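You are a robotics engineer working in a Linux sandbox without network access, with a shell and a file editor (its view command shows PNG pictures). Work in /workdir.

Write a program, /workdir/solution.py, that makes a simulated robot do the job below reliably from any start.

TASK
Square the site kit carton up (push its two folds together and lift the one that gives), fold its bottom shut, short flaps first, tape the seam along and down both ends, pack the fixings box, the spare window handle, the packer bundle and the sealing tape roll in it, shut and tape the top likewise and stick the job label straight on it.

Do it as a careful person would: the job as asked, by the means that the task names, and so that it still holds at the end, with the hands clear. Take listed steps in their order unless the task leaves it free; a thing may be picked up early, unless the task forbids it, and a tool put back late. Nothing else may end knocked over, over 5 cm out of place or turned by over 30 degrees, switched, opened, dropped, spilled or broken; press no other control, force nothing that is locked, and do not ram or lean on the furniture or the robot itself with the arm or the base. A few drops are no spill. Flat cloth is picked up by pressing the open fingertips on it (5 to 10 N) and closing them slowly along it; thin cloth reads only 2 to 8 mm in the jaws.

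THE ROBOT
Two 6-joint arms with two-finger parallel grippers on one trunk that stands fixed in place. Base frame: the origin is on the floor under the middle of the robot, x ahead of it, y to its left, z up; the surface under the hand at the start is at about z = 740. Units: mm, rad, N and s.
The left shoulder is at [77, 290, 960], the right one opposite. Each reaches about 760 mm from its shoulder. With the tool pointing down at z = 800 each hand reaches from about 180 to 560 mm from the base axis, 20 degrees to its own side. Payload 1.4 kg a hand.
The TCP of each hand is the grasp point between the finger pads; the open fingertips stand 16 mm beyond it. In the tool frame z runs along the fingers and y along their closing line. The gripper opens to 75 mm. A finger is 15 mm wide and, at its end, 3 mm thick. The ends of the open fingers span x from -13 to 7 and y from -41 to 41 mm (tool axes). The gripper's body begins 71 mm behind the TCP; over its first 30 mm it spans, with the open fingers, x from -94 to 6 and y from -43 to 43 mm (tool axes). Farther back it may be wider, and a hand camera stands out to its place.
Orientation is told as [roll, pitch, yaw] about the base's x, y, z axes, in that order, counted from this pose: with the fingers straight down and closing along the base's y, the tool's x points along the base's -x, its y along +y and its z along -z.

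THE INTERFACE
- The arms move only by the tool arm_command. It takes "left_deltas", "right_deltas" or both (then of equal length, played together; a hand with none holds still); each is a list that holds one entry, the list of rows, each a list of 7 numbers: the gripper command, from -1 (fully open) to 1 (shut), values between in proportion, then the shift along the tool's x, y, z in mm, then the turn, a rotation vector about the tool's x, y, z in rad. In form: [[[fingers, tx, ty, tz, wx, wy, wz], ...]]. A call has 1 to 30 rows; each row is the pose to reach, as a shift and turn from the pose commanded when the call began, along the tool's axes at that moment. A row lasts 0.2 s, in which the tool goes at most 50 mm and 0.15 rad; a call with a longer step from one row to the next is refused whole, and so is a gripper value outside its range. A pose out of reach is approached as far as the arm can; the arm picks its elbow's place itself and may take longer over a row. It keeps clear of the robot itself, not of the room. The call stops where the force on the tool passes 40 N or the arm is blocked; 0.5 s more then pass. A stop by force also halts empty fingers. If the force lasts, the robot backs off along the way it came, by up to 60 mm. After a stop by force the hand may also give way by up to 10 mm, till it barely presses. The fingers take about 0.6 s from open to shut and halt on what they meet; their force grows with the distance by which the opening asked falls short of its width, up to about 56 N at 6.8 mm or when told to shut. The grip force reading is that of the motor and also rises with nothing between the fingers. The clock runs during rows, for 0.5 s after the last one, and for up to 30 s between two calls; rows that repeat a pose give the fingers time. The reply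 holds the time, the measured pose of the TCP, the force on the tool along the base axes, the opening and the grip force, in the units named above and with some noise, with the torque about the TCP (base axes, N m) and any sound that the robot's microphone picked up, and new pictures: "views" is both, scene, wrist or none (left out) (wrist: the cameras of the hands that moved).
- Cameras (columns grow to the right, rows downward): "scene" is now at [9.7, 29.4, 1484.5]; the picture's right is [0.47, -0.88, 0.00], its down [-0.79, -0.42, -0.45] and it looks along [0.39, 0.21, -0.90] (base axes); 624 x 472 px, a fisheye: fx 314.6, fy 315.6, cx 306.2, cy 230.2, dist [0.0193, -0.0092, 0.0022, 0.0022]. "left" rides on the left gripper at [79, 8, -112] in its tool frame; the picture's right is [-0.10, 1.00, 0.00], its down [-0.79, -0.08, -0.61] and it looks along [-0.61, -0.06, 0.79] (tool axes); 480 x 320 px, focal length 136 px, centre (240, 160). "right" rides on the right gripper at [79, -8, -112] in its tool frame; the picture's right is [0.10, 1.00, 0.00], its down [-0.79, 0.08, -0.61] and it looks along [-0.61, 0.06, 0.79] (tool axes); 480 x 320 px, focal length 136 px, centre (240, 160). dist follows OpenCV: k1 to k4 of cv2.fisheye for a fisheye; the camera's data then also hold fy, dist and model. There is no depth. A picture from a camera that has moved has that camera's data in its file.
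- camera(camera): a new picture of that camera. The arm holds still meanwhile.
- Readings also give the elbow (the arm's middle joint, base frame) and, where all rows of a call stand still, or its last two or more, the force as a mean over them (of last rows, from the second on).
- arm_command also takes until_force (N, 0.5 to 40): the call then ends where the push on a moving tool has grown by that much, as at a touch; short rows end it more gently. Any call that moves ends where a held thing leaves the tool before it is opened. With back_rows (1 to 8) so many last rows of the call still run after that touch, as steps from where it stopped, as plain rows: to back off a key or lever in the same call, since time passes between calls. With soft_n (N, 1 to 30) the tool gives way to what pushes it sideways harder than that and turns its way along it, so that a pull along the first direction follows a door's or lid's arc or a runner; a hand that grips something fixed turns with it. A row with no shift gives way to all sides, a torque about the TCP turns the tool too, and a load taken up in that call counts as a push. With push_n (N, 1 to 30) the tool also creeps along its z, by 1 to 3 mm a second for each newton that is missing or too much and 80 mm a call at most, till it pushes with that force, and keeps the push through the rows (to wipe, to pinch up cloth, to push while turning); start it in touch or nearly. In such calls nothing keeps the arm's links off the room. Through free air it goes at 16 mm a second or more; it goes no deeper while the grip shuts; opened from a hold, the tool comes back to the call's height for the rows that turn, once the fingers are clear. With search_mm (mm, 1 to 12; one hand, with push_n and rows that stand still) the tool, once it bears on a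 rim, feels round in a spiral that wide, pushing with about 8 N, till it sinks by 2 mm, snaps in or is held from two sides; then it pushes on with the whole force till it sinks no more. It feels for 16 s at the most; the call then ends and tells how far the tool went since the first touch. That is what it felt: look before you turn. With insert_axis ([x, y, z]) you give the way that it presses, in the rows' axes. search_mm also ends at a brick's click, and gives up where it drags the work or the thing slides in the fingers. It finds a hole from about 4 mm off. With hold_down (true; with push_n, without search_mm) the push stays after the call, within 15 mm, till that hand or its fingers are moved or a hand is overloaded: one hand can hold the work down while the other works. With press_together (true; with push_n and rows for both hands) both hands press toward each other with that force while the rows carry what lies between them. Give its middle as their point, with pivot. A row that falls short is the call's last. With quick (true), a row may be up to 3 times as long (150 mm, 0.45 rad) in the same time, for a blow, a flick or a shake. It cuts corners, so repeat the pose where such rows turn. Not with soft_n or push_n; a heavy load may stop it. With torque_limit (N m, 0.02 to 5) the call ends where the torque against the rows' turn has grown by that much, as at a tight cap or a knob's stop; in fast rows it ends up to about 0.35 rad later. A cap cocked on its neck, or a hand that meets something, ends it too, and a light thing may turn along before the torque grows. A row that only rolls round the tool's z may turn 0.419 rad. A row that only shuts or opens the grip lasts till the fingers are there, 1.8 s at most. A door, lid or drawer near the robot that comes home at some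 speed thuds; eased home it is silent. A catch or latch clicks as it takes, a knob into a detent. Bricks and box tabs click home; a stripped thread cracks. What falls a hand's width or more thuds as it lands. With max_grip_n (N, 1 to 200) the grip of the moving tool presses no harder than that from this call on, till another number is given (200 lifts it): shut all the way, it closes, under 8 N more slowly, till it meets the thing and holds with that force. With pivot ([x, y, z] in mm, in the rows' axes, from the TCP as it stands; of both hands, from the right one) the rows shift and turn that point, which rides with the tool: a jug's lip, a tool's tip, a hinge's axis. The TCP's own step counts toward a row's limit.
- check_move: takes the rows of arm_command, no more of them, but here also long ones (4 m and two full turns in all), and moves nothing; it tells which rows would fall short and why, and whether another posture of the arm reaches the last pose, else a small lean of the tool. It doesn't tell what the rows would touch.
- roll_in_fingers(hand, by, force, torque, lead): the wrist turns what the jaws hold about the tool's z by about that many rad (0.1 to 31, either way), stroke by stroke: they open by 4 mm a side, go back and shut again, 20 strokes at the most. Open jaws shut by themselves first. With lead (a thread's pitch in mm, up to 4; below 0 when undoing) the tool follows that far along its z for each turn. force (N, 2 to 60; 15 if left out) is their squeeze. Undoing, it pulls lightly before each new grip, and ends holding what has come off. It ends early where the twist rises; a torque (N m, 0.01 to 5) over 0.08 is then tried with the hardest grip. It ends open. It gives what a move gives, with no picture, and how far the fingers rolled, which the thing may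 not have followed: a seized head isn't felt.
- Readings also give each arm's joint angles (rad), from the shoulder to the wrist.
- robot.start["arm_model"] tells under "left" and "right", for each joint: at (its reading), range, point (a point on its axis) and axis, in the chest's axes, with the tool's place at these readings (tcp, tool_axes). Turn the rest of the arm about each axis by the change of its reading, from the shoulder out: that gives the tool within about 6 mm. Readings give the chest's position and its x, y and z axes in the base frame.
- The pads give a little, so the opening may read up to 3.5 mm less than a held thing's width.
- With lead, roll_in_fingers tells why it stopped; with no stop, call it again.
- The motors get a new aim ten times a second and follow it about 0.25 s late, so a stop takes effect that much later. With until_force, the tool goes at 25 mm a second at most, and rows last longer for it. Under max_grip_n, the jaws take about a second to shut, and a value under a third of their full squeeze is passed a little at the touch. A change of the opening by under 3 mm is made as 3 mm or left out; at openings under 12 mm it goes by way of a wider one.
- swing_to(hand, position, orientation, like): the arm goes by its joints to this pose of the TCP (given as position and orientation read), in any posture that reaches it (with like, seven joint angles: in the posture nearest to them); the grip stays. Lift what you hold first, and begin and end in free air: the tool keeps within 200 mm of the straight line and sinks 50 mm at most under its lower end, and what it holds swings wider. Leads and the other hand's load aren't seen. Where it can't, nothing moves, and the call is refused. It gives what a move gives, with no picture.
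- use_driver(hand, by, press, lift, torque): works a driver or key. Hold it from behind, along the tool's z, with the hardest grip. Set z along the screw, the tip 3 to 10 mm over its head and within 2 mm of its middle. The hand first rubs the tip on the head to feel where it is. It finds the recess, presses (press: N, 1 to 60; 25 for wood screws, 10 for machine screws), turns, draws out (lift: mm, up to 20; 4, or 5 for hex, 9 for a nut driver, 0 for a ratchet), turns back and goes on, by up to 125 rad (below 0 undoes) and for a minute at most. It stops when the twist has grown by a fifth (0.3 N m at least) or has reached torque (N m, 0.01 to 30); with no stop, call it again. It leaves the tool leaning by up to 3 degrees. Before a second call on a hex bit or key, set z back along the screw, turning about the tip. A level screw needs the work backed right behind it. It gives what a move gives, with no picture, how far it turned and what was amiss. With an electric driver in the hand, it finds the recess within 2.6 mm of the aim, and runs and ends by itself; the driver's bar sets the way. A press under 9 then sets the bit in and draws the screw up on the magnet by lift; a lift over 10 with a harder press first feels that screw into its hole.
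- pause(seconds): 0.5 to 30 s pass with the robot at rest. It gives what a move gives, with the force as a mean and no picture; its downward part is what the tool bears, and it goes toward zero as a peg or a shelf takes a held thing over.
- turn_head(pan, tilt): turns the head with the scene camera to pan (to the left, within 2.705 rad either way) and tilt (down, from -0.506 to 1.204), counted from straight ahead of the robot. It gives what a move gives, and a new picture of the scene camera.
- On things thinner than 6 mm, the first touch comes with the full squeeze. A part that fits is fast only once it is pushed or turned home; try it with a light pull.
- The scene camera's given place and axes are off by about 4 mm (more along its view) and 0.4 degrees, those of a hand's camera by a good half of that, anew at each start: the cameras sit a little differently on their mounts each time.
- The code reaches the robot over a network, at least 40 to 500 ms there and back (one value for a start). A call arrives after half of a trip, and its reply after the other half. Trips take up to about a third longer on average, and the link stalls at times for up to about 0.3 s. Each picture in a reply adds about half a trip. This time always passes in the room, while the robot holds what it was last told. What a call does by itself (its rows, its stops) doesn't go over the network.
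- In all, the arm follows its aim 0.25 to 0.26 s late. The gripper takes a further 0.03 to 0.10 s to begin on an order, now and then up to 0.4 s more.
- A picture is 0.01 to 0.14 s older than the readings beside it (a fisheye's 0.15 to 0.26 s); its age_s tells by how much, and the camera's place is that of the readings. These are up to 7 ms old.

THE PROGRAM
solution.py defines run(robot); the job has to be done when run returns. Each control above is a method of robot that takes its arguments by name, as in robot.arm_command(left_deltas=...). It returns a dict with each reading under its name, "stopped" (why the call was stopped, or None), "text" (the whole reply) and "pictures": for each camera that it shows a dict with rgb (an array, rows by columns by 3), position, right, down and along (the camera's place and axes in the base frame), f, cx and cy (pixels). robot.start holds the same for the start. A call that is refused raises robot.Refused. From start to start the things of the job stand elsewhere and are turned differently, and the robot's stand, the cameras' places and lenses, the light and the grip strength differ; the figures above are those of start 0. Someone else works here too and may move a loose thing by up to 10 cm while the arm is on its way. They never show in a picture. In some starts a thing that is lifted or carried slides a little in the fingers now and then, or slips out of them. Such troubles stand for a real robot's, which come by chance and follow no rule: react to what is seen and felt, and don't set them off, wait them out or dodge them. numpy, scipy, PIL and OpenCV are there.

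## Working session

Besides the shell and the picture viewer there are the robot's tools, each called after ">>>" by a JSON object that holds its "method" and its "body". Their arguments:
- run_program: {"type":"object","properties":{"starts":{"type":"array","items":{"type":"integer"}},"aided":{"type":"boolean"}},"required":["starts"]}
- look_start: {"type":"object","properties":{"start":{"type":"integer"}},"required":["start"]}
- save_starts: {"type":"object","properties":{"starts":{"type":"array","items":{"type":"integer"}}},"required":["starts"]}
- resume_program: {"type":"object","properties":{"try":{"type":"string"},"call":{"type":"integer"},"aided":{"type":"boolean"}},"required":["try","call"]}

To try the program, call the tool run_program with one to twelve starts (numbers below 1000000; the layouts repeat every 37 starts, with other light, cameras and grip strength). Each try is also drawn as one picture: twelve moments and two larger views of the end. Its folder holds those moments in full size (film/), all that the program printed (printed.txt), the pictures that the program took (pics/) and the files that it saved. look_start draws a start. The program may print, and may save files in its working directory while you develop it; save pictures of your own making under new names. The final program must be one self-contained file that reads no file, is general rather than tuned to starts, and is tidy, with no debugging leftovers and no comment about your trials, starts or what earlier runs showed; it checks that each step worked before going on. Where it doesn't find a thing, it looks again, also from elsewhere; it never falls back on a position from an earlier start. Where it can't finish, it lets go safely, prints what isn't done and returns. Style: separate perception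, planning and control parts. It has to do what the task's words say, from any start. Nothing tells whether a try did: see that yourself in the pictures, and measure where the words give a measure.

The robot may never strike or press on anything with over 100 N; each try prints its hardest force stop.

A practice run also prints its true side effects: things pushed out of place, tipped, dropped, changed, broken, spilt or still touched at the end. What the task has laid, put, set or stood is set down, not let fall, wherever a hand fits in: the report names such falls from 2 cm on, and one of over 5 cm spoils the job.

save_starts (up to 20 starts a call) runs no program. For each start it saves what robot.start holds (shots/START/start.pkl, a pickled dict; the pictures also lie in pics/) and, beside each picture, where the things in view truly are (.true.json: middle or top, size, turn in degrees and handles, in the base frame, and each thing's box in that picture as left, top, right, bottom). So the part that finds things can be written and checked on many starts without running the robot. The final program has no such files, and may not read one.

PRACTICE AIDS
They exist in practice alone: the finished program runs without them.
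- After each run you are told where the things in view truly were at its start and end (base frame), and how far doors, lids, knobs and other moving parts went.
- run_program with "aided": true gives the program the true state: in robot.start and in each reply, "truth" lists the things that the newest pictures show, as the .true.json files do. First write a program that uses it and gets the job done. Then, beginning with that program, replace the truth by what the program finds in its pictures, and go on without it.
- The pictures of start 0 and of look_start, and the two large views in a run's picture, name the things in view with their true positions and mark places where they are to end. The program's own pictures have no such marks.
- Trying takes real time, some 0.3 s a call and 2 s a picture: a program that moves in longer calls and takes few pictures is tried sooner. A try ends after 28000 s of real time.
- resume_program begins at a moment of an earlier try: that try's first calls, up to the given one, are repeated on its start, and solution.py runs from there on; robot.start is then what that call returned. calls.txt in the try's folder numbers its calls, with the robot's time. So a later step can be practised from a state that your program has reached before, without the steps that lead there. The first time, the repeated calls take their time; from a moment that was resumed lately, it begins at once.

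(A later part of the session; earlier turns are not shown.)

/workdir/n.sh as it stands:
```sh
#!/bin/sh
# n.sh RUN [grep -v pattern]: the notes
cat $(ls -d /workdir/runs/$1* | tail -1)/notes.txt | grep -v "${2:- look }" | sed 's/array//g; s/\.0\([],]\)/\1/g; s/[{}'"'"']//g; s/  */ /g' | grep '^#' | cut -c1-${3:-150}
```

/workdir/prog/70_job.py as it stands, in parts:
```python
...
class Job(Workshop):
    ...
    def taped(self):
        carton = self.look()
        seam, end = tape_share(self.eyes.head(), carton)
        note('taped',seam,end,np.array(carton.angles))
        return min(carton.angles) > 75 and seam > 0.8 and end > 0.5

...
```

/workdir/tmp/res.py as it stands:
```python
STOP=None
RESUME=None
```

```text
truly, at the end (base frame, mm): site kit carton middle [399.0, 45.0, 790.0], turned 162.0 degrees; fixings box middle [400.0, 88.0, 763.0], turned -8.0 degrees; spare window handle middle [404.0, 154.0, 756.0], turned -17.0 degrees; sealing tape roll middle [416.0, 101.0, 789.0], turned 38.0 degrees; job label middle [434.0, 154.0, 840.0], turned -109.0 degrees; red tape gun middle [439.0, -638.0, 769.0], turned 1.0 degrees
truly, parts that move: site kit carton left bottom flap turns from 90 (shut) to 0 (open) degrees: 0 at the start, 0 to 147.3 on the way, 89.7 at the end; site kit carton front bottom flap turns from 90 (shut) to 0 (open) degrees: 0 at the start, -2.7 to 90.3 on the way, 90.1 at the end; site kit carton left wall turns from 90 (shut) to 0 (open) degrees: 2 at the start, 2 to 135 on the way, 89.4 at the end; site kit carton left top flap turns from 90 (shut) to 0 (open) degrees: 0 at the start, -12.1 to 143.6 on the way, 89.8 at the end; site kit carton front top flap turns from 90 (shut) to 0 (open) degrees: 0 at the start, -0.5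 to 90.3 on the way, 90.1 at the end; site kit carton back bottom flap turns from 90 (shut) to 0 (open) degrees: 0 at the start, -7.8 to 90.1 on the way, 90 at the end; site kit carton back wall turns from 90 (shut) to 0 (open) degrees: 178 at the start, 45 to 178 on the way, 90.6 at the end; site kit carton back top flap turns from 90 (shut) to 0 (open) degrees: 0 at the start, -0.3 to 90.1 on the way, 90.1 at the end
#40 TROUBLE the fingers land on the fixings box
#1002 ended after 18 press it on

start 311: the program ran to its end; ended at 2379 s after 1153 calls; force stops 0; side effects: none; picture: runs/082_start311/film.png
truly, at the start (base frame, mm): fixings box middle [602.0, -21.0, 756.0], turned -34.0 degrees; site kit carton inside top [482.0, -200.0, 818.0], turned -98.0 degrees; spare window handle middle [582.0, 172.0, 749.0], turned 98.0 degrees; packer bundle middle [460.0, 80.0, 752.0], turned -176.0 degrees; sealing tape roll middle [412.0, 233.0, 750.0], turned -54.0 degrees; job label middle [720.0, 67.0, 815.0], turned -84.0 degrees; site kit carton left bottom flap middle [446.0, -160.0, 748.0], turned to 0.0 degrees (shut 90.0, open 0.0); site kit carton front bottom flap middle [438.0, -194.0, 742.0], turned to 0.0 degrees (shut 90.0, open 0.0); site kit carton back bottom flap middle [417.0, -343.0, 751.0], turned to 0.0 degrees (shut 90.0, open 0.0); site kit carton left wall middle [528.0, -171.0, 748.0], turned to 2.0 degrees (shut 90.0, open 0.0); site kit carton back wall middle [502.0, -355.0, 751.0], turned to 178.0 degrees (shut 90.0, open 0.0); site kit carton left top flap middle [610.0, -183.0, 748.0], turned to 0.0 degrees (shut 90.0, open 0.0); site kit carton back top flap middle [588.0, -367.0, 751.0], turned to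 0.0 degrees (shut 90.0, open 0.0)
truly, at the end (base frame, mm): site kit carton middle [424.0, -110.0, 790.0], turned 158.0 degrees; sealing tape roll middle [449.0, -61.0, 789.0], turned -77.0 degrees; job label middle [720.0, 67.0, 815.0], turned -84.0 degrees; red tape gun middle [597.0, -604.0, 769.0], turned 10.0 degrees
truly, parts that move: site kit carton left bottom flap turns from 90 (shut) to 0 (open) degrees: 0 at the start, 0 to 145.2 on the way, 89.7 at the end; site kit carton front bottom flap turns from 90 (shut) to 0 (open) degrees: 0 at the start, -2.1 to 90.3 on the way, 90.1 at the end; site kit carton back bottom flap turns from 90 (shut) to 0 (open) degrees: 0 at the start, -7.2 to 90.2 on the way, 90 at the end; site kit carton left wall turns from 90 (shut) to 0 (open) degrees: 2 at the start, 2 to 135 on the way, 87.5 at the end; site kit carton back wall turns from 90 (shut) to 0 (open) degrees: 178 at the start, 45 to 178 on the way, 90.6 at the end; site kit carton left top flap turns from 90 (shut) to 0 (open) degrees: 0 at the start, -2.4 to 144.2 on the way, 90 at the end; site kit carton back top flap turns from 90 (shut) to 0 (open) degrees: 0 at the start, -1.2 to 89.9 on the way, 89.9 at the end; site kit carton front top flap turns from 90 (shut) to 0 (open) degrees: 0 at the start, -2.3 to 90.3 on the way, 90.2 at the end
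#930 TROUBLE the tape gun is not back in its place
#1004 TROUBLE the tape gun is not back in its place
#1079 TROUBLE the tape gun is not back in its place
#1153 TROUBLE the tape gun is not back in its place
#1153 FAILED in 15 put the tape gun back Trouble('the tape gun is not back in its place')
  File "solution.py", line 2960, in attempt

start 327: the program ran to its end; ended at 1867 s after 574 calls; force stops 0; side effects: none; picture: runs/082_start327/film.png
truly, at the start (base frame, mm): fixings box middle [289.0, 47.0, 756.0], turned -141.0 degrees; site kit carton inside top [387.0, -312.0, 818.0], turned 7.0 degrees; spare window handle middle [406.0, 17.0, 749.0], turned -105.0 degrees; packer bundle middle [365.0, 251.0, 752.0], turned -37.0 degrees; sealing tape roll middle [484.0, 147.0, 750.0], turned -176.0 degrees; job label middle [545.0, 13.0, 815.0], turned -91.0 degrees; site kit carton left wall middle [348.0, -274.0, 748.0], turned to 2.0 degrees (shut 90.0, open 0.0); site kit carton left top flap middle [338.0, -192.0, 748.0], turned to 0.0 degrees (shut 90.0, open 0.0); site kit carton front top flap middle [373.0, -184.0, 742.0], turned to 0.0 degrees (shut 90.0, open 0.0); site kit carton left bottom flap middle [357.0, -356.0, 748.0], turned to 0.0 degrees (shut 90.0, open 0.0); site kit carton front bottom flap middle [392.0, -356.0, 742.0], turned to 0.0 degrees (shut 90.0, open 0.0); site kit carton back wall middle [531.0, -253.0, 751.0], turned to 178.0 degrees (shut 90.0, open 0.0); site kit carton back top flap middle [522.0, -167.0, 751.0], turned to 0.0 degrees (shut 90.0, open 0.0); site kit carton back bottom flap middle [541.0, -339.0, 751.0], turned to 0.0 degrees (shut 90.0, open 0.0); site kit carton right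 top flap middle [557.0, -167.0, 744.0], turned to -0.0 degrees (shut 90.0, open 0.0); red tape gun middle [474.0, -513.0, 769.0], turned 22.0 degrees
truly, at the end (base frame, mm): fixings box middle [409.0, 338.0, 756.0], turned 179.0 degrees; spare window handle middle [279.0, 288.0, 749.0], turned 1.0 degrees; packer bundle middle [365.0, 295.0, 752.0], turned -17.0 degrees; sealing tape roll middle [504.0, 285.0, 750.0], turned -176.0 degrees; job label middle [545.0, 13.0, 815.0], turned -91.0 degrees; red tape gun middle [474.0, -513.0, 769.0], turned 22.0 degrees; site kit carton right top flap middle [376.0, -48.0, 788.0], turned to -0.0 degrees (shut 90.0, open 0.0); site kit carton right wall middle [294.0, -46.0, 788.0], turned to 37.9 degrees (shut 90.0, open 0.0); site kit carton back top flap middle [381.0, 4.0, 838.0], turned to 0.0 degrees (shut 90.0, open 0.0); site kit carton right bottom flap middle [211.0, -44.0, 788.0], turned to -0.0 degrees (shut 90.0, open 0.0); site kit carton back wall middle [295.0, 6.0, 838.0], turned to 142.1 degrees (shut 90.0, open 0.0); site kit carton back bottom flap middle [209.0, 8.0, 837.0], turned to 0.4 degrees (shut 90.0, open 0.0); label feeder middle [571.0, 13.0, 777.0], turned -91.0 degrees; site kit carton front top flap middle [384.0, 122.0, 742.0], turned to 0.0 degrees (shut 90.0, open 0.0); site kit carton front bottom flap middle [212.0, 126.0, 742.0], turned to 0.8 degrees (shut 90.0, open 0.0); leaflet middle [805.0, -187.0, 873.0], turned -90.0 degrees
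truly, parts that move: site kit carton left wall turns from 90 (shut) to 0 (open) degrees: 2 at the start, 2 to 135 on the way, 20.6 at the end; site kit carton left top flap turns from 90 (shut) to 0 (open) degrees: 0 at the start, 0 to 0.6 on the way, 0.6 at the end; site kit carton front top flap turns from 90 (shut) to 0 (open) degrees: 0 at the start, 0 to 0.1 on the way, 0 at the end; site kit carton left bottom flap turns from 90 (shut) to 0 (open) degrees: 0 at the start, 0 to 0.1 on the way, 0.1 at the end; site kit carton front bottom flap turns from 90 (shut) to 0 (open) degrees: 0 at the start, 0 to 1.3 on the way, 0.8 at the end; site kit carton back wall turns from 90 (shut) to 0 (open) degrees: 178 at the start, 45 to 178 on the way, 142.1 at the end; site kit carton back top flap turns from 90 (shut) to 0 (open) degrees: 0 at the start, 0 to 0 on the way, 0 at the end; site kit carton back bottom flap turns from 90 (shut) to 0 (open) degrees: 0 at the start, 0 to 0.6 on the way, 0.4 at the end
#214 TROUBLE the carton does not stay square
#334 TROUBLE the carton does not stay square
#454 TROUBLE the carton does not stay square
#574 TROUBLE the carton does not stay square
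#574 FAILED in 2 square the carton up Trouble('the carton does not stay square')
  File "solution.py", line 2960, in attempt

start 349: the program ran to its end; ended at 2213 s after 963 calls; force stops 0; side effects: none; picture: runs/082_start349/film.png
truly, at the start (base frame, mm): site kit carton middle [446.0, -276.0, 742.0], turned -68.0 degrees; fixings box middle [353.0, -41.0, 756.0], turned 102.0 degrees; site kit carton inside top [407.0, -292.0, 818.0], turned -68.0 degrees; spare window handle middle [483.0, 122.0, 749.0], turned -103.0 degrees; packer bundle middle [363.0, 88.0, 752.0], turned -105.0 degrees; sealing tape roll middle [363.0, 216.0, 750.0], turned 28.0 degrees; job label middle [619.0, 101.0, 815.0], turned -106.0 degrees; site kit carton left bottom flap middle [356.0, -275.0, 748.0], turned to 0.0 degrees (shut 90.0, open 0.0); site kit carton front bottom flap middle [366.0, -309.0, 742.0], turned to 0.0 degrees (shut 90.0, open 0.0); site kit carton left wall middle [432.0, -244.0, 748.0], turned to 2.0 degrees (shut 90.0, open 0.0); site kit carton left top flap middle [509.0, -213.0, 748.0], turned to 0.0 degrees (shut 90.0, open 0.0); site kit carton front top flap middle [526.0, -244.0, 742.0], turned to 0.0 degrees (shut 90.0, open 0.0); site kit carton back bottom flap middle [422.0, -448.0, 751.0], turned to 0.0 degrees (shut 90.0, open 0.0); site kit carton back wall middle [502.0, -415.0, 751.0], turned to 178.0 degrees (shut 90.0, open 0.0); site kit carton back top flap middle [582.0, -383.0, 751.0], turned to 0.0 degrees (shut 90.0, open 0.0)
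truly, at the end (base frame, mm): site kit carton middle [407.0, -109.0, 790.0], turned 162.0 degrees; sealing tape roll middle [424.0, -52.0, 789.0], turned 12.0 degrees; job label middle [440.0, -7.0, 840.0], turned -108.0 degrees
truly, parts that move: site kit carton left bottom flap turns from 90 (shut) to 0 (open) degrees: 0 at the start, 0 to 148.2 on the way, 89.7 at the end; site kit carton front bottom flap turns from 90 (shut) to 0 (open) degrees: 0 at the start, -1.8 to 90.3 on the way, 90.1 at the end; site kit carton left wall turns from 90 (shut) to 0 (open) degrees: 2 at the start, 2 to 135 on the way, 87.5 at the end; site kit carton left top flap turns from 90 (shut) to 0 (open) degrees: 0 at the start, -2.6 to 144.2 on the way, 87.5 at the end; site kit carton front top flap turns from 90 (shut) to 0 (open) degrees: 0 at the start, -0.9 to 90.3 on the way, 90 at the end; site kit carton back bottom flap turns from 90 (shut) to 0 (open) degrees: 0 at the start, -8.1 to 90.2 on the way, 90.1 at the end; site kit carton back wall turns from 90 (shut) to 0 (open) degrees: 178 at the start, 45 to 178 on the way, 90.5 at the end; site kit carton back top flap turns from 90 (shut) to 0 (open) degrees: 0 at the start, -0.5 to 89.7 on the way, 89.7 at the end
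#64 TROUBLE the fingers land on the window handle
#165 TROUBLE stopped in row 18 (right hand): the arm was blocked (hand on something outside); the commanded pose is now the measured one
#181 TROUBLE stopped in row 18 (right hand): the arm was blocked; the commanded pose is now the measured one
#963 ended after 18 press it on

start 351: the program ran to its end; ended at 1509 s after 675 calls; force stops 0; side effects: site tape is still touched; picture: runs/082_start351/film.png
truly, at the start (base frame, mm): site kit carton middle [397.0, -164.0, 742.0], turned -91.0 degrees; fixings box middle [430.0, 22.0, 756.0], turned 169.0 degrees; site kit carton inside top [355.0, -163.0, 818.0], turned -91.0 degrees; spare window handle middle [491.0, 172.0, 749.0], turned -111.0 degrees; packer bundle middle [329.0, 70.0, 752.0], turned 81.0 degrees; sealing tape roll middle [330.0, 231.0, 750.0], turned 98.0 degrees; job label middle [627.0, 83.0, 815.0], turned -70.0 degrees; site kit carton left bottom flap middle [316.0, -127.0, 748.0], turned to 0.0 degrees (shut 90.0, open 0.0); site kit carton front bottom flap middle [311.0, -162.0, 742.0], turned to 0.0 degrees (shut 90.0, open 0.0); site kit carton left wall middle [398.0, -129.0, 748.0], turned to 2.0 degrees (shut 90.0, open 0.0); site kit carton back bottom flap middle [307.0, -312.0, 751.0], turned to 0.0 degrees (shut 90.0, open 0.0); site kit carton left top flap middle [481.0, -131.0, 748.0], turned to 0.0 degrees (shut 90.0, open 0.0); site kit carton back wall middle [394.0, -314.0, 751.0], turned to 178.0 degrees (shut 90.0, open 0.0); site kit carton back top flap middle [480.0, -316.0, 751.0], turned to 0.0 degrees (shut 90.0, open 0.0)
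truly, at the end (base frame, mm): site kit carton middle [340.0, 57.0, 790.0], turned 160.0 degrees; fixings box middle [350.0, 106.0, 763.0], turned 161.0 degrees; site kit carton inside top [366.0, 129.0, 748.0], turned 160.0 degrees; spare window handle middle [354.0, 163.0, 756.0], turned -19.0 degrees; packer bundle middle [411.0, 159.0, 759.0], turned 160.0 degrees; sealing tape roll middle [122.0, 573.0, 989.0], turned 160.0 degrees; job label middle [627.0, 83.0, 815.0], turned -70.0 degrees; red tape gun middle [393.0, -625.0, 769.0], turned 35.0 degrees; site kit carton right top flap middle [257.0, 168.0, 872.0], turned to -0.8 degrees (shut 90.0, open 0.0)
truly, parts that move: site kit carton left bottom flap turns from 90 (shut) to 0 (open) degrees: 0 at the start, 0 to 145.7 on the way, 89.7 at the end; site kit carton front bottom flap turns from 90 (shut) to 0 (open) degrees: 0 at the start, -1.7 to 90.3 on the way, 90 at the end; site kit carton left wall turns from 90 (shut) to 0 (open) degrees: 2 at the start, 2 to 135 on the way, 87.5 at the end; site kit carton back bottom flap turns from 90 (shut) to 0 (open) degrees: 0 at the start, -6.6 to 90.1 on the way, 90 at the end; site kit carton left top flap turns from 90 (shut) to 0 (open) degrees: 0 at the start, -0.4 to 1.3 on the way, -0.4 at the end; site kit carton back wall turns from 90 (shut) to 0 (open) degrees: 178 at the start, 45 to 178 on the way, 92.5 at the end; site kit carton back top flap turns from 90 (shut) to 0 (open) degrees: 0 at the start, -1.4 to 2.9 on the way, -0.2 at the end; site kit carton front top flap turns from 90 (shut) to 0 (open) degrees: 0 at the start, -0.3 to 4.2 on the way, 1.5 at the end
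#69 TROUBLE stopped in row 4 (left hand): the held thing left the tool; the commanded pose is now the measured one
#86 TROUBLE the window handle is not in the jaws
#327 TROUBLE stopped in row 5 (right hand): the held thing left the tool; the commanded pose is now the measured one
#641 TROUBLE stopped in row 4 (left hand): the held thing left the tool; the commanded pose is now the measured one
#659 TROUBLE the sealing tape roll is not seen
#667 TROUBLE the sealing tape roll is not seen
#675 TROUBLE the sealing tape roll is not seen
#675 FAILED in 11 pack the sealing tape roll Trouble('the sealing tape roll is not seen')
  File "solution.py", line 2960, in attempt

start 352: the program ran to its end; ended at 1863 s after 797 calls; force stops 0; side effects: site gun is still touched; picture: runs/082_start352/film.png
truly, at the start (base frame, mm): fixings box middle [320.0, 32.0, 756.0], turned 101.0 degrees; site kit carton inside top [437.0, -133.0, 818.0], turned -82.0 degrees; spare window handle middle [341.0, 286.0, 749.0], turned -62.0 degrees; packer bundle middle [444.0, 169.0, 752.0], turned 90.0 degrees; sealing tape roll middle [317.0, 154.0, 750.0], turned 122.0 degrees; job label middle [583.0, 152.0, 815.0], turned -63.0 degrees; site kit carton left bottom flap middle [392.0, -104.0, 748.0], turned to 0.0 degrees (shut 90.0, open 0.0); site kit carton front bottom flap middle [393.0, -139.0, 742.0], turned to 0.0 degrees (shut 90.0, open 0.0); site kit carton left wall middle [474.0, -93.0, 748.0], turned to 2.0 degrees (shut 90.0, open 0.0); site kit carton back bottom flap middle [412.0, -288.0, 751.0], turned to 0.0 degrees (shut 90.0, open 0.0); site kit carton back wall middle [498.0, -276.0, 751.0], turned to 178.0 degrees (shut 90.0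, open 0.0); site kit carton left top flap middle [555.0, -82.0, 748.0], turned to 0.0 degrees (shut 90.0, open 0.0); label feeder middle [606.0, 164.0, 777.0], turned -63.0 degrees; site kit carton back top flap middle [583.0, -265.0, 751.0], turned to 0.0 degrees (shut 90.0, open 0.0); red tape gun middle [415.0, -460.0, 769.0], turned -4.0 degrees
truly, at the end (base frame, mm): spare window handle middle [419.0, -67.0, 756.0], turned -22.0 degrees; packer bundle middle [487.0, -78.0, 759.0], turned 157.0 degrees; sealing tape roll middle [423.0, -124.0, 789.0], turned 99.0 degrees; job label middle [583.0, 152.0, 815.0], turned -63.0 degrees; red tape gun middle [541.0, -517.0, 769.0], turned 95.0 degrees; site kit carton left bottom flap middle [494.0, -132.0, 745.0], turned to 89.7 degrees (shut 90.0, open 0.0); site kit carton left top flap middle [494.0, -132.0, 835.0], turned to 88.4 degrees (shut 90.0, open 0.0); leaflet middle [757.0, -161.0, 873.0], turned -88.0 degrees
truly, parts that move: site kit carton left bottom flap turns from 90 (shut) to 0 (open) degrees: 0 at the start, 0 to 144.3 on the way, 89.7 at the end; site kit carton front bottom flap turns from 90 (shut) to 0 (open) degrees: 0 at the start, -0.3 to 90.3 on the way, 90 at the end; site kit carton left wall turns from 90 (shut) to 0 (open) degrees: 2 at the start, 2 to 135 on the way, 88 at the end; site kit carton back bottom flap turns from 90 (shut) to 0 (open) degrees: 0 at the start, -6.7 to 90.1 on the way, 90 at the end; site kit carton back wall turns from 90 (shut) to 0 (open) degrees: 178 at the start, 45 to 178 on the way, 92 at the end; site kit carton left top flap turns from 90 (shut) to 0 (open) degrees: 0 at the start, 0 to 143 on the way, 88.4 at the end; site kit carton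 back top flap turns from 90 (shut) to 0 (open) degrees: 0 at the start, -0.2 to 84.2 on the way, 49.3 at the end; site kit carton front top flap turns from 90 (shut) to 0 (open) degrees: 0 at the start, -0.3 to 82.2 on the way, 47.8 at the end
#428 TROUBLE stopped in row 30 (right hand): the held thing left the tool; the commanded pose is now the measured one
#550 TROUBLE stopped in row 5 (left hand): the held thing left the tool; the commanded pose is now the measured one
#751 TROUBLE the fingers land on the tape gun
#767 TROUBLE the fingers land on the tape gun
#782 TROUBLE the fingers land on the tape gun
#797 TROUBLE the fingers land on the tape gun
#797 FAILED in 14 tape the top Trouble('the fingers land on the tape gun')
  File "solution.py", line 2960, in attempt

start 353: the program ran to its end; ended at 1925 s after 898 calls; force stops 0; side effects: none; picture: runs/082_start353/film.png
truly, at the start (base frame, mm): fixings box middle [305.0, 65.0, 756.0], turned 4.0 degrees; site kit carton inside top [388.0, -150.0, 818.0], turned -91.0 degrees; spare window handle middle [461.0, 121.0, 749.0], turned -78.0 degrees; packer bundle middle [321.0, 136.0, 752.0], turned -8.0 degrees; sealing tape roll middle [362.0, 244.0, 750.0], turned -85.0 degrees; job label middle [560.0, 130.0, 815.0], turned -90.0 degrees; site kit carton front bottom flap middle [344.0, -149.0, 742.0], turned to 0.0 degrees (shut 90.0, open 0.0); site kit carton left bottom flap middle [348.0, -114.0, 748.0], turned to 0.0 degrees (shut 90.0, open 0.0); site kit carton back bottom flap middle [342.0, -299.0, 751.0], turned to 0.0 degrees (shut 90.0, open 0.0); site kit carton left wall middle [431.0, -115.0, 748.0], turned to 2.0 degrees (shut 90.0, open 0.0); site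 kit carton back wall middle [428.0, -300.0, 751.0], turned to 178.0 degrees (shut 90.0, open 0.0); site kit carton front top flap middle [516.0, -152.0, 742.0], turned to 0.0 degrees (shut 90.0, open 0.0); site kit carton left top flap middle [513.0, -116.0, 748.0], turned to 0.0 degrees (shut 90.0, open 0.0); site kit carton back top flap middle [515.0, -301.0, 751.0], turned to 0.0 degrees (shut 90.0, open 0.0); label feeder middle [586.0, 130.0, 777.0], turned -90.0 degrees; red tape gun middle [419.0, -536.0, 769.0], turned 10.0 degrees
truly, at the end (base frame, mm): site kit carton middle [391.0, -69.0, 790.0], turned 161.0 degrees; fixings box middle [393.0, -18.0, 763.0], turned -17.0 degrees; sealing tape roll middle [411.0, -15.0, 789.0], turned -105.0 degrees; job label middle [426.0, 36.0, 840.0], turned -110.0 degrees; red tape gun middle [415.0, -537.0, 769.0], turned 12.0 degrees
truly, parts that move: site kit carton front bottom flap turns from 90 (shut) to 0 (open) degrees: 0 at the start, -1.2 to 90.3 on the way, 90.1 at the end; site kit carton left bottom flap turns from 90 (shut) to 0 (open) degrees: 0 at the start, 0 to 148.3 on the way, 89.7 at the end; site kit carton back bottom flap turns from 90 (shut) to 0 (open) degrees: 0 at the start, -7.3 to 90.3 on the way, 90.2 at the end; site kit carton left wall turns from 90 (shut) to 0 (open) degrees: 2 at the start, 2 to 135 on the way, 87.5 at the end; site kit carton back wall turns from 90 (shut) to 0 (open) degrees: 178 at the start, 45 to 178 on the way, 90.5 at the end; site kit carton front top flap turns from 90 (shut) to 0 (open) degrees: 0 at the start, -0.9 to 90.3 on the way, 90.1 at the end; site kit carton left top flap turns from 90 (shut) to 0 (open) degrees: 0 at the start,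 -2.2 to 142.8 on the way, 89.8 at the end; site kit carton back top flap turns from 90 (shut) to 0 (open) degrees: 0 at the start, -0.8 to 90 on the way, 90 at the end
#796 TROUBLE row 23 steps farther than a row can; nothing moved
#797 TROUBLE row 22 steps farther than a row can; nothing moved
#896 ended after 18 press it on

start 354: the program ran to its end; ended at 1674 s after 763 calls; force stops 0; side effects: none; picture: runs/082_start354/film.png
truly, at the start (base frame, mm): site kit carton middle [420.0, -67.0, 742.0], turned -81.0 degrees; fixings box middle [409.0, 126.0, 756.0], turned -31.0 degrees; site kit carton inside top [379.0, -74.0, 818.0], turned -81.0 degrees; spare window handle middle [473.0, 331.0, 749.0], turned -150.0 degrees; packer bundle middle [291.0, 136.0, 752.0], turned -106.0 degrees; sealing tape roll middle [281.0, 337.0, 750.0], turned -82.0 degrees; job label middle [567.0, 182.0, 815.0], turned -75.0 degrees; site kit carton left bottom flap middle [334.0, -45.0, 748.0], turned to 0.0 degrees (shut 90.0, open 0.0); site kit carton front bottom flap middle [335.0, -81.0, 742.0], turned to 0.0 degrees (shut 90.0, open 0.0); site kit carton left wall middle [415.0, -33.0, 748.0], turned to 2.0 degrees (shut 90.0, open 0.0); site kit carton back bottom flap middle [358.0, -229.0, 751.0], turned to 0.0 degrees (shut 90.0, open 0.0); site kit carton left top flap middle [496.0, -20.0, 748.0], turned to 0.0 degrees (shut 90.0, open 0.0); site kit carton back wall middle [443.0, -215.0, 751.0], turned to 178.0 degrees (shut 90.0, open 0.0); site kit carton front top flap middle [506.0, -54.0, 742.0], turned to 0.0 degrees (shut 90.0, open 0.0); label feeder middle [592.0, 189.0, 777.0], turned -75.0 degrees; site kit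 carton back top flap middle [529.0, -202.0, 751.0], turned to 0.0 degrees (shut 90.0, open 0.0)
truly, at the end (base frame, mm): site kit carton middle [397.0, -123.0, 864.0], turned -16.0 degrees; fixings box middle [433.0, 433.0, 756.0], turned 8.0 degrees; spare window handle middle [401.0, 337.0, 749.0], turned 2.0 degrees; packer bundle middle [303.0, 269.0, 752.0], turned -6.0 degrees; sealing tape roll middle [281.0, 337.0, 750.0], turned -82.0 degrees; job label middle [567.0, 182.0, 815.0], turned -75.0 degrees; site kit carton back bottom flap middle [432.0, -13.0, 912.0], turned to 90.0 degrees (shut 90.0, open 0.0); site kit carton front bottom flap middle [407.0, -87.0, 912.0], turned to 90.3 degrees (shut 90.0, open 0.0); site kit carton left bottom flap middle [348.0, -31.0, 908.0], turned to 90.0 degrees (shut 90.0, open 0.0); site kit carton left wall middle [312.0, -20.0, 864.0], turned to 88.5 degrees (shut 90.0, open 0.0); site kit carton left top flap middle [312.0, -20.0, 782.0], turned to 0.4 degrees (shut 90.0, open 0.0); site kit carton front top flap middle [397.0, -123.0, 778.0], turned to 0.9 degrees (shut 90.0, open 0.0); red tape gun middle [608.0, -213.0, 808.0], turned -174.0 degrees; label feeder middle [592.0, 189.0, 777.0], turned -75.0 degrees; leaflet middle [806.0, -121.0, 873.0], turned -90.0 degrees
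truly, parts that move: site kit carton left bottom flap turns from 90 (shut) to 0 (open) degrees: 0 at the start, 0 to 147.9 on the way, 90 at the end; site kit carton front bottom flap turns from 90 (shut) to 0 (open) degrees: 0 at the start, 0 to 90.3 on the way, 90.3 at the end; site kit carton left wall turns from 90 (shut) to 0 (open) degrees: 2 at the start, 2 to 135 on the way, 88.5 at the end; site kit carton back bottom flap turns from 90 (shut) to 0 (open) degrees: 0 at the start, -8.3 to 90.2 on the way, 90 at the end; site kit carton left top flap turns from 90 (shut) to 0 (open) degrees: 0 at the start, 0 to 0.4 on the way, 0.4 at the end; site kit carton back wall turns from 90 (shut) to 0 (open) degrees: 178 at the start, 45 to 178 on the way, 91.7 at the end; site kit carton front top flap turns from 90 (shut) to 0 (open) degrees: 0 at the start, -0.3 to 6.6 on the way, 0.9 at the end; site kit carton back top flap turns from 90 (shut) to 0 (open) degrees: 0 at the start, 0 to 3.1 on the way, 2 at the end
#441 TROUBLE the tape does not lie along the seam and down the end
#580 TROUBLE the tape does not lie along the seam and down the end
#736 TROUBLE the tape does not lie along the seam and down the end
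#763 TROUBLE stopped in row 9 (right hand): the held thing left the tool; the commanded pose is now the measured one
#763 FAILED in 6 tape the bottom Trouble('stopped in row 9 (right hand): the held thing left the tool; the commanded pose is now the measured one')
  File "solution.py", line 2960, in attempt

start 357: the program ran to its end; ended at 853 s after 370 calls; force stops 0; side effects: none; picture: runs/082_start357/film.png
truly, at the start (base frame, mm): fixings box middle [340.0, 43.0, 756.0], turned 2.0 degrees; site kit carton inside top [468.0, -187.0, 818.0], turned -79.0 degrees; spare window handle middle [470.0, 42.0, 749.0], turned -65.0 degrees; packer bundle middle [404.0, 283.0, 752.0], turned 176.0 degrees; sealing tape roll middle [388.0, 173.0, 750.0], turned 147.0 degrees; job label middle [635.0, 47.0, 815.0], turned -68.0 degrees; site kit carton left bottom flap middle [421.0, -160.0, 748.0], turned to 0.0 degrees (shut 90.0, open 0.0); site kit carton front bottom flap middle [425.0, -195.0, 742.0], turned to 0.0 degrees (shut 90.0, open 0.0); site kit carton left wall middle [502.0, -144.0, 748.0], turned to 2.0 degrees (shut 90.0, open 0.0); site kit carton back bottom flap middle [454.0, -342.0, 751.0], turned to 0.0 degrees (shut 90.0, open 0.0); label feeder middle [659.0, 57.0, 777.0], turned -68.0 degrees; site kit carton back wall middle [539.0, -325.0, 751.0], turned to 178.0 degrees (shut 90.0, open 0.0); site kit carton left top flap middle [583.0, -128.0, 748.0], turned to 0.0 degrees (shut 90.0, open 0.0)
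truly, at the end (base frame, mm): site kit carton middle [411.0, -107.0, 864.0], turned -18.0 degrees; fixings box middle [335.0, 383.0, 756.0], turned 9.0 degrees; site kit carton inside top [435.0, -34.0, 906.0], turned -18.0 degrees; spare window handle middle [464.0, 393.0, 749.0], turned 6.0 degrees; packer bundle middle [404.0, 283.0, 752.0], turned 176.0 degrees; sealing tape roll middle [497.0, 324.0, 750.0], turned 148.0 degrees; job label middle [635.0, 47.0, 815.0], turned -68.0 degrees
truly, parts that move: site kit carton left bottom flap turns from 90 (shut) to 0 (open) degrees: 0 at the start, 0 to 146.3 on the way, 88.7 at the end; site kit carton front bottom flap turns from 90 (shut) to 0 (open) degrees: 0 at the start, -0.2 to 90.3 on the way, 53.3 at the end; site kit carton left wall turns from 90 (shut) to 0 (open) degrees: 2 at the start, 2 to 135 on the way, 88.2 at the end; site kit carton back bottom flap turns from 90 (shut) to 0 (open) degrees: 0 at the start, -8.2 to 89.2 on the way, 52.4 at the end; site kit carton back wall turns from 90 (shut) to 0 (open) degrees: 178 at the start, 45 to 178 on the way, 91.8 at the end; site kit carton left top flap turns from 90 (shut) to 0 (open) degrees: 0 at the start, 0 to 1 on the way, 1 at the end; site kit carton front top flap turns from 90 (shut) to 0 (open) degrees: 0 at the start, 0 to 4.5 on the way, 0.1 at the end; site kit carton back top flap turns from 90 (shut) to 0 (open) degrees: 0 at the start, 0 to 2.7 on the way, 1 at the end
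#343 TROUBLE stopped in row 16 (right hand): the held thing left the tool; the commanded pose is now the measured one
#356 TROUBLE the tape gun is not seen
#363 TROUBLE the tape gun is not seen
#370 TROUBLE the tape gun is not seen
#370 FAILED in 6 tape the bottom Trouble('the tape gun is not seen')
  File "solution.py", line 2960, in attempt
```

```bash
cd /workdir
./n.sh 082_start304 'follow\|find\| look ' 120 | awk -F'[# ]' '$2>=140' | head -12; echo ---327; ./n.sh 082_start327 'follow\|find' 200 | sed 's/\[(leaf.*(cart/(cart/; s/, (tape.*//' | awk -F'[# ]' '$2>=95 && $2<=260' | cut -c1-100; echo ---354; ./n.sh 082_start354 'follow\|find\| look \| tape ' 100 | grep 'taped\|slid\|TROUB'
```

```text
#149 confirm carton [ 3.2 -0. -1.2] [2.] 0.66 46
#164 confirm carton [ 3.1 -3.4 -5.7] [2.] 0.81 52
#164 TROUBLE the carton has been moved
#173 confirm carton [ 3.3 -3.3 -5.8] [2.] 0.81 52
#173 TROUBLE the carton has been moved
#182 confirm carton [ 3.4 -3.3 -5.8] [2.] 0.79 52
#182 TROUBLE the carton has been moved
#191 confirm carton [ 3.2 -3.4 -5.8] [2.] 0.80 51
#191 TROUBLE the carton has been moved
#191 FAILED in 2 square the carton up Trouble(the carton has been moved)
#191 Traceback (most recent call last):
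---327
#97 set 53.40 [-0.4 1.4 -0.8]
#101 look (cart, [381, -268, 6])
#101 == 1 make room cpu 2.62 clock 199.30
#102 look (cart, [381, -268, 6])
#108 confirm carton [ 0.4 -1. -0.5] [2.] 0.96 113
#121 look (cart, [360, -78, -67])
#126 confirm carton [-1.5 0.3 0.4] [2.] 0.99 103
#137 look (cart, [355, -150, -87])
#140 confirm carton [ 0. 0. -0.] [2.] 0.98 171
#142 folds left: ([-106., -2., 3.]), right: ([260.2, 1.7, 3.2])
#144 span 365.99
#145 span 312.81
#145 span 312.81
#153 look (cart, [359, -108, -87])
#158 confirm carton [-1.1 -1.3 -0.3] [91.5] 0.94 95
#170 look (cart, [356, -104, -88])
#175 confirm carton [-0.7 0.3 0.1] [63.4] 0.99 103
#186 look (cart, [350, -86, -88])
#191 confirm carton [-0.6 0.7 0.1] [61.6] 1.00 104
#202 look (cart, [344, -61, -88])
#207 confirm carton [-0.7 0.7 0.1] [59.7] 0.96 98
#214 TROUBLE the carton does not stay square
#219 look (cart, [338, -26, -89])
#224 confirm carton [ 1.9 -1. -1. ] [57.] 0.94 77
#236 look (cart, [329, 9, -88])
#241 confirm carton [-9.1 2.1 3.3] [57.8] 0.81 75
#253 look (cart, [326, 31, -88])
#258 confirm carton [-7.7 2.1 2.7] [58.5] 0.86 73
---354
#275 taped 0.33 0.00 [88. 88. 53. 53.2]
#441 taped 1.00 1.00 [88. 88. 51.5 53.5]
#444 taped 1.00 1.00 [88. 88. 51.3 53.3]
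#465 slid [-2. -4.7 -0.1]
#580 taped 1.00 1.00 [88. 88. 50.9 52.7]
#583 taped 1.00 1.00 [88. 88. 50.8 52.5]
#616 slid [-3.5 -3.7 -0.1]
#736 taped 1.00 1.00 [88. 88. 50.2 51.9]
#739 taped 1.00 1.00 [88. 88. 49.9 51.7]
#760 slid [-2.3 -4.5 -0.1]
#763 TROUBLE stopped in row 9 (right hand): the held thing left the tool; the commanded pose is now 
```

```bash
cd /workdir && wc -l prog/*.py && cat build.sh && cat n.sh
```

```text
    36 prog/00_head.py
   158 prog/10_geometry.py
   156 prog/20_arm.py
   168 prog/30_things.py
   432 prog/40_camera.py
   353 prog/45_moves.py
   576 prog/50_plan.py
   262 prog/60_control.py
   357 prog/65_skills.py
   481 prog/70_job.py
    64 prog/90_dev.py
    33 prog/95_exp.py
  3076 total
#!/bin/sh
# build.sh final | build.sh dev [STOP [RUN CK]]
if [ "$1" = final ]; then cat prog/[0-8]*.py > solution.py; exit; fi
python3 - "$@" <<'P' > tmp/res.py
import sys,glob,pickle
print('STOP=%s'%(sys.argv[2] if len(sys.argv)>2 else None))
if len(sys.argv)>4:
    r=sorted(glob.glob('runs/%s*'%sys.argv[3]))[-1]; b=open(r+'/ck_%s.pkl'%sys.argv[4],'rb').read()
    print('RESUME=%r'%b); print(r,'call',pickle.loads(b)['n'],file=sys.stderr)
else: print('RESUME=None')
P
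cat prog/[0-9]*.py tmp/res.py > solution.py; python3 -m py_compile solution.py
#!/bin/sh
# n.sh RUN [grep -v pattern]: the notes
cat $(ls -d /workdir/runs/$1* | tail -1)/notes.txt | grep -v "${2:- look }" | sed 's/array//g; s/\.0\([],]\)/\1/g; s/[{}'"'"']//g; s/  */ /g' | grep '^#' | cut -c1-${3:-150}
```

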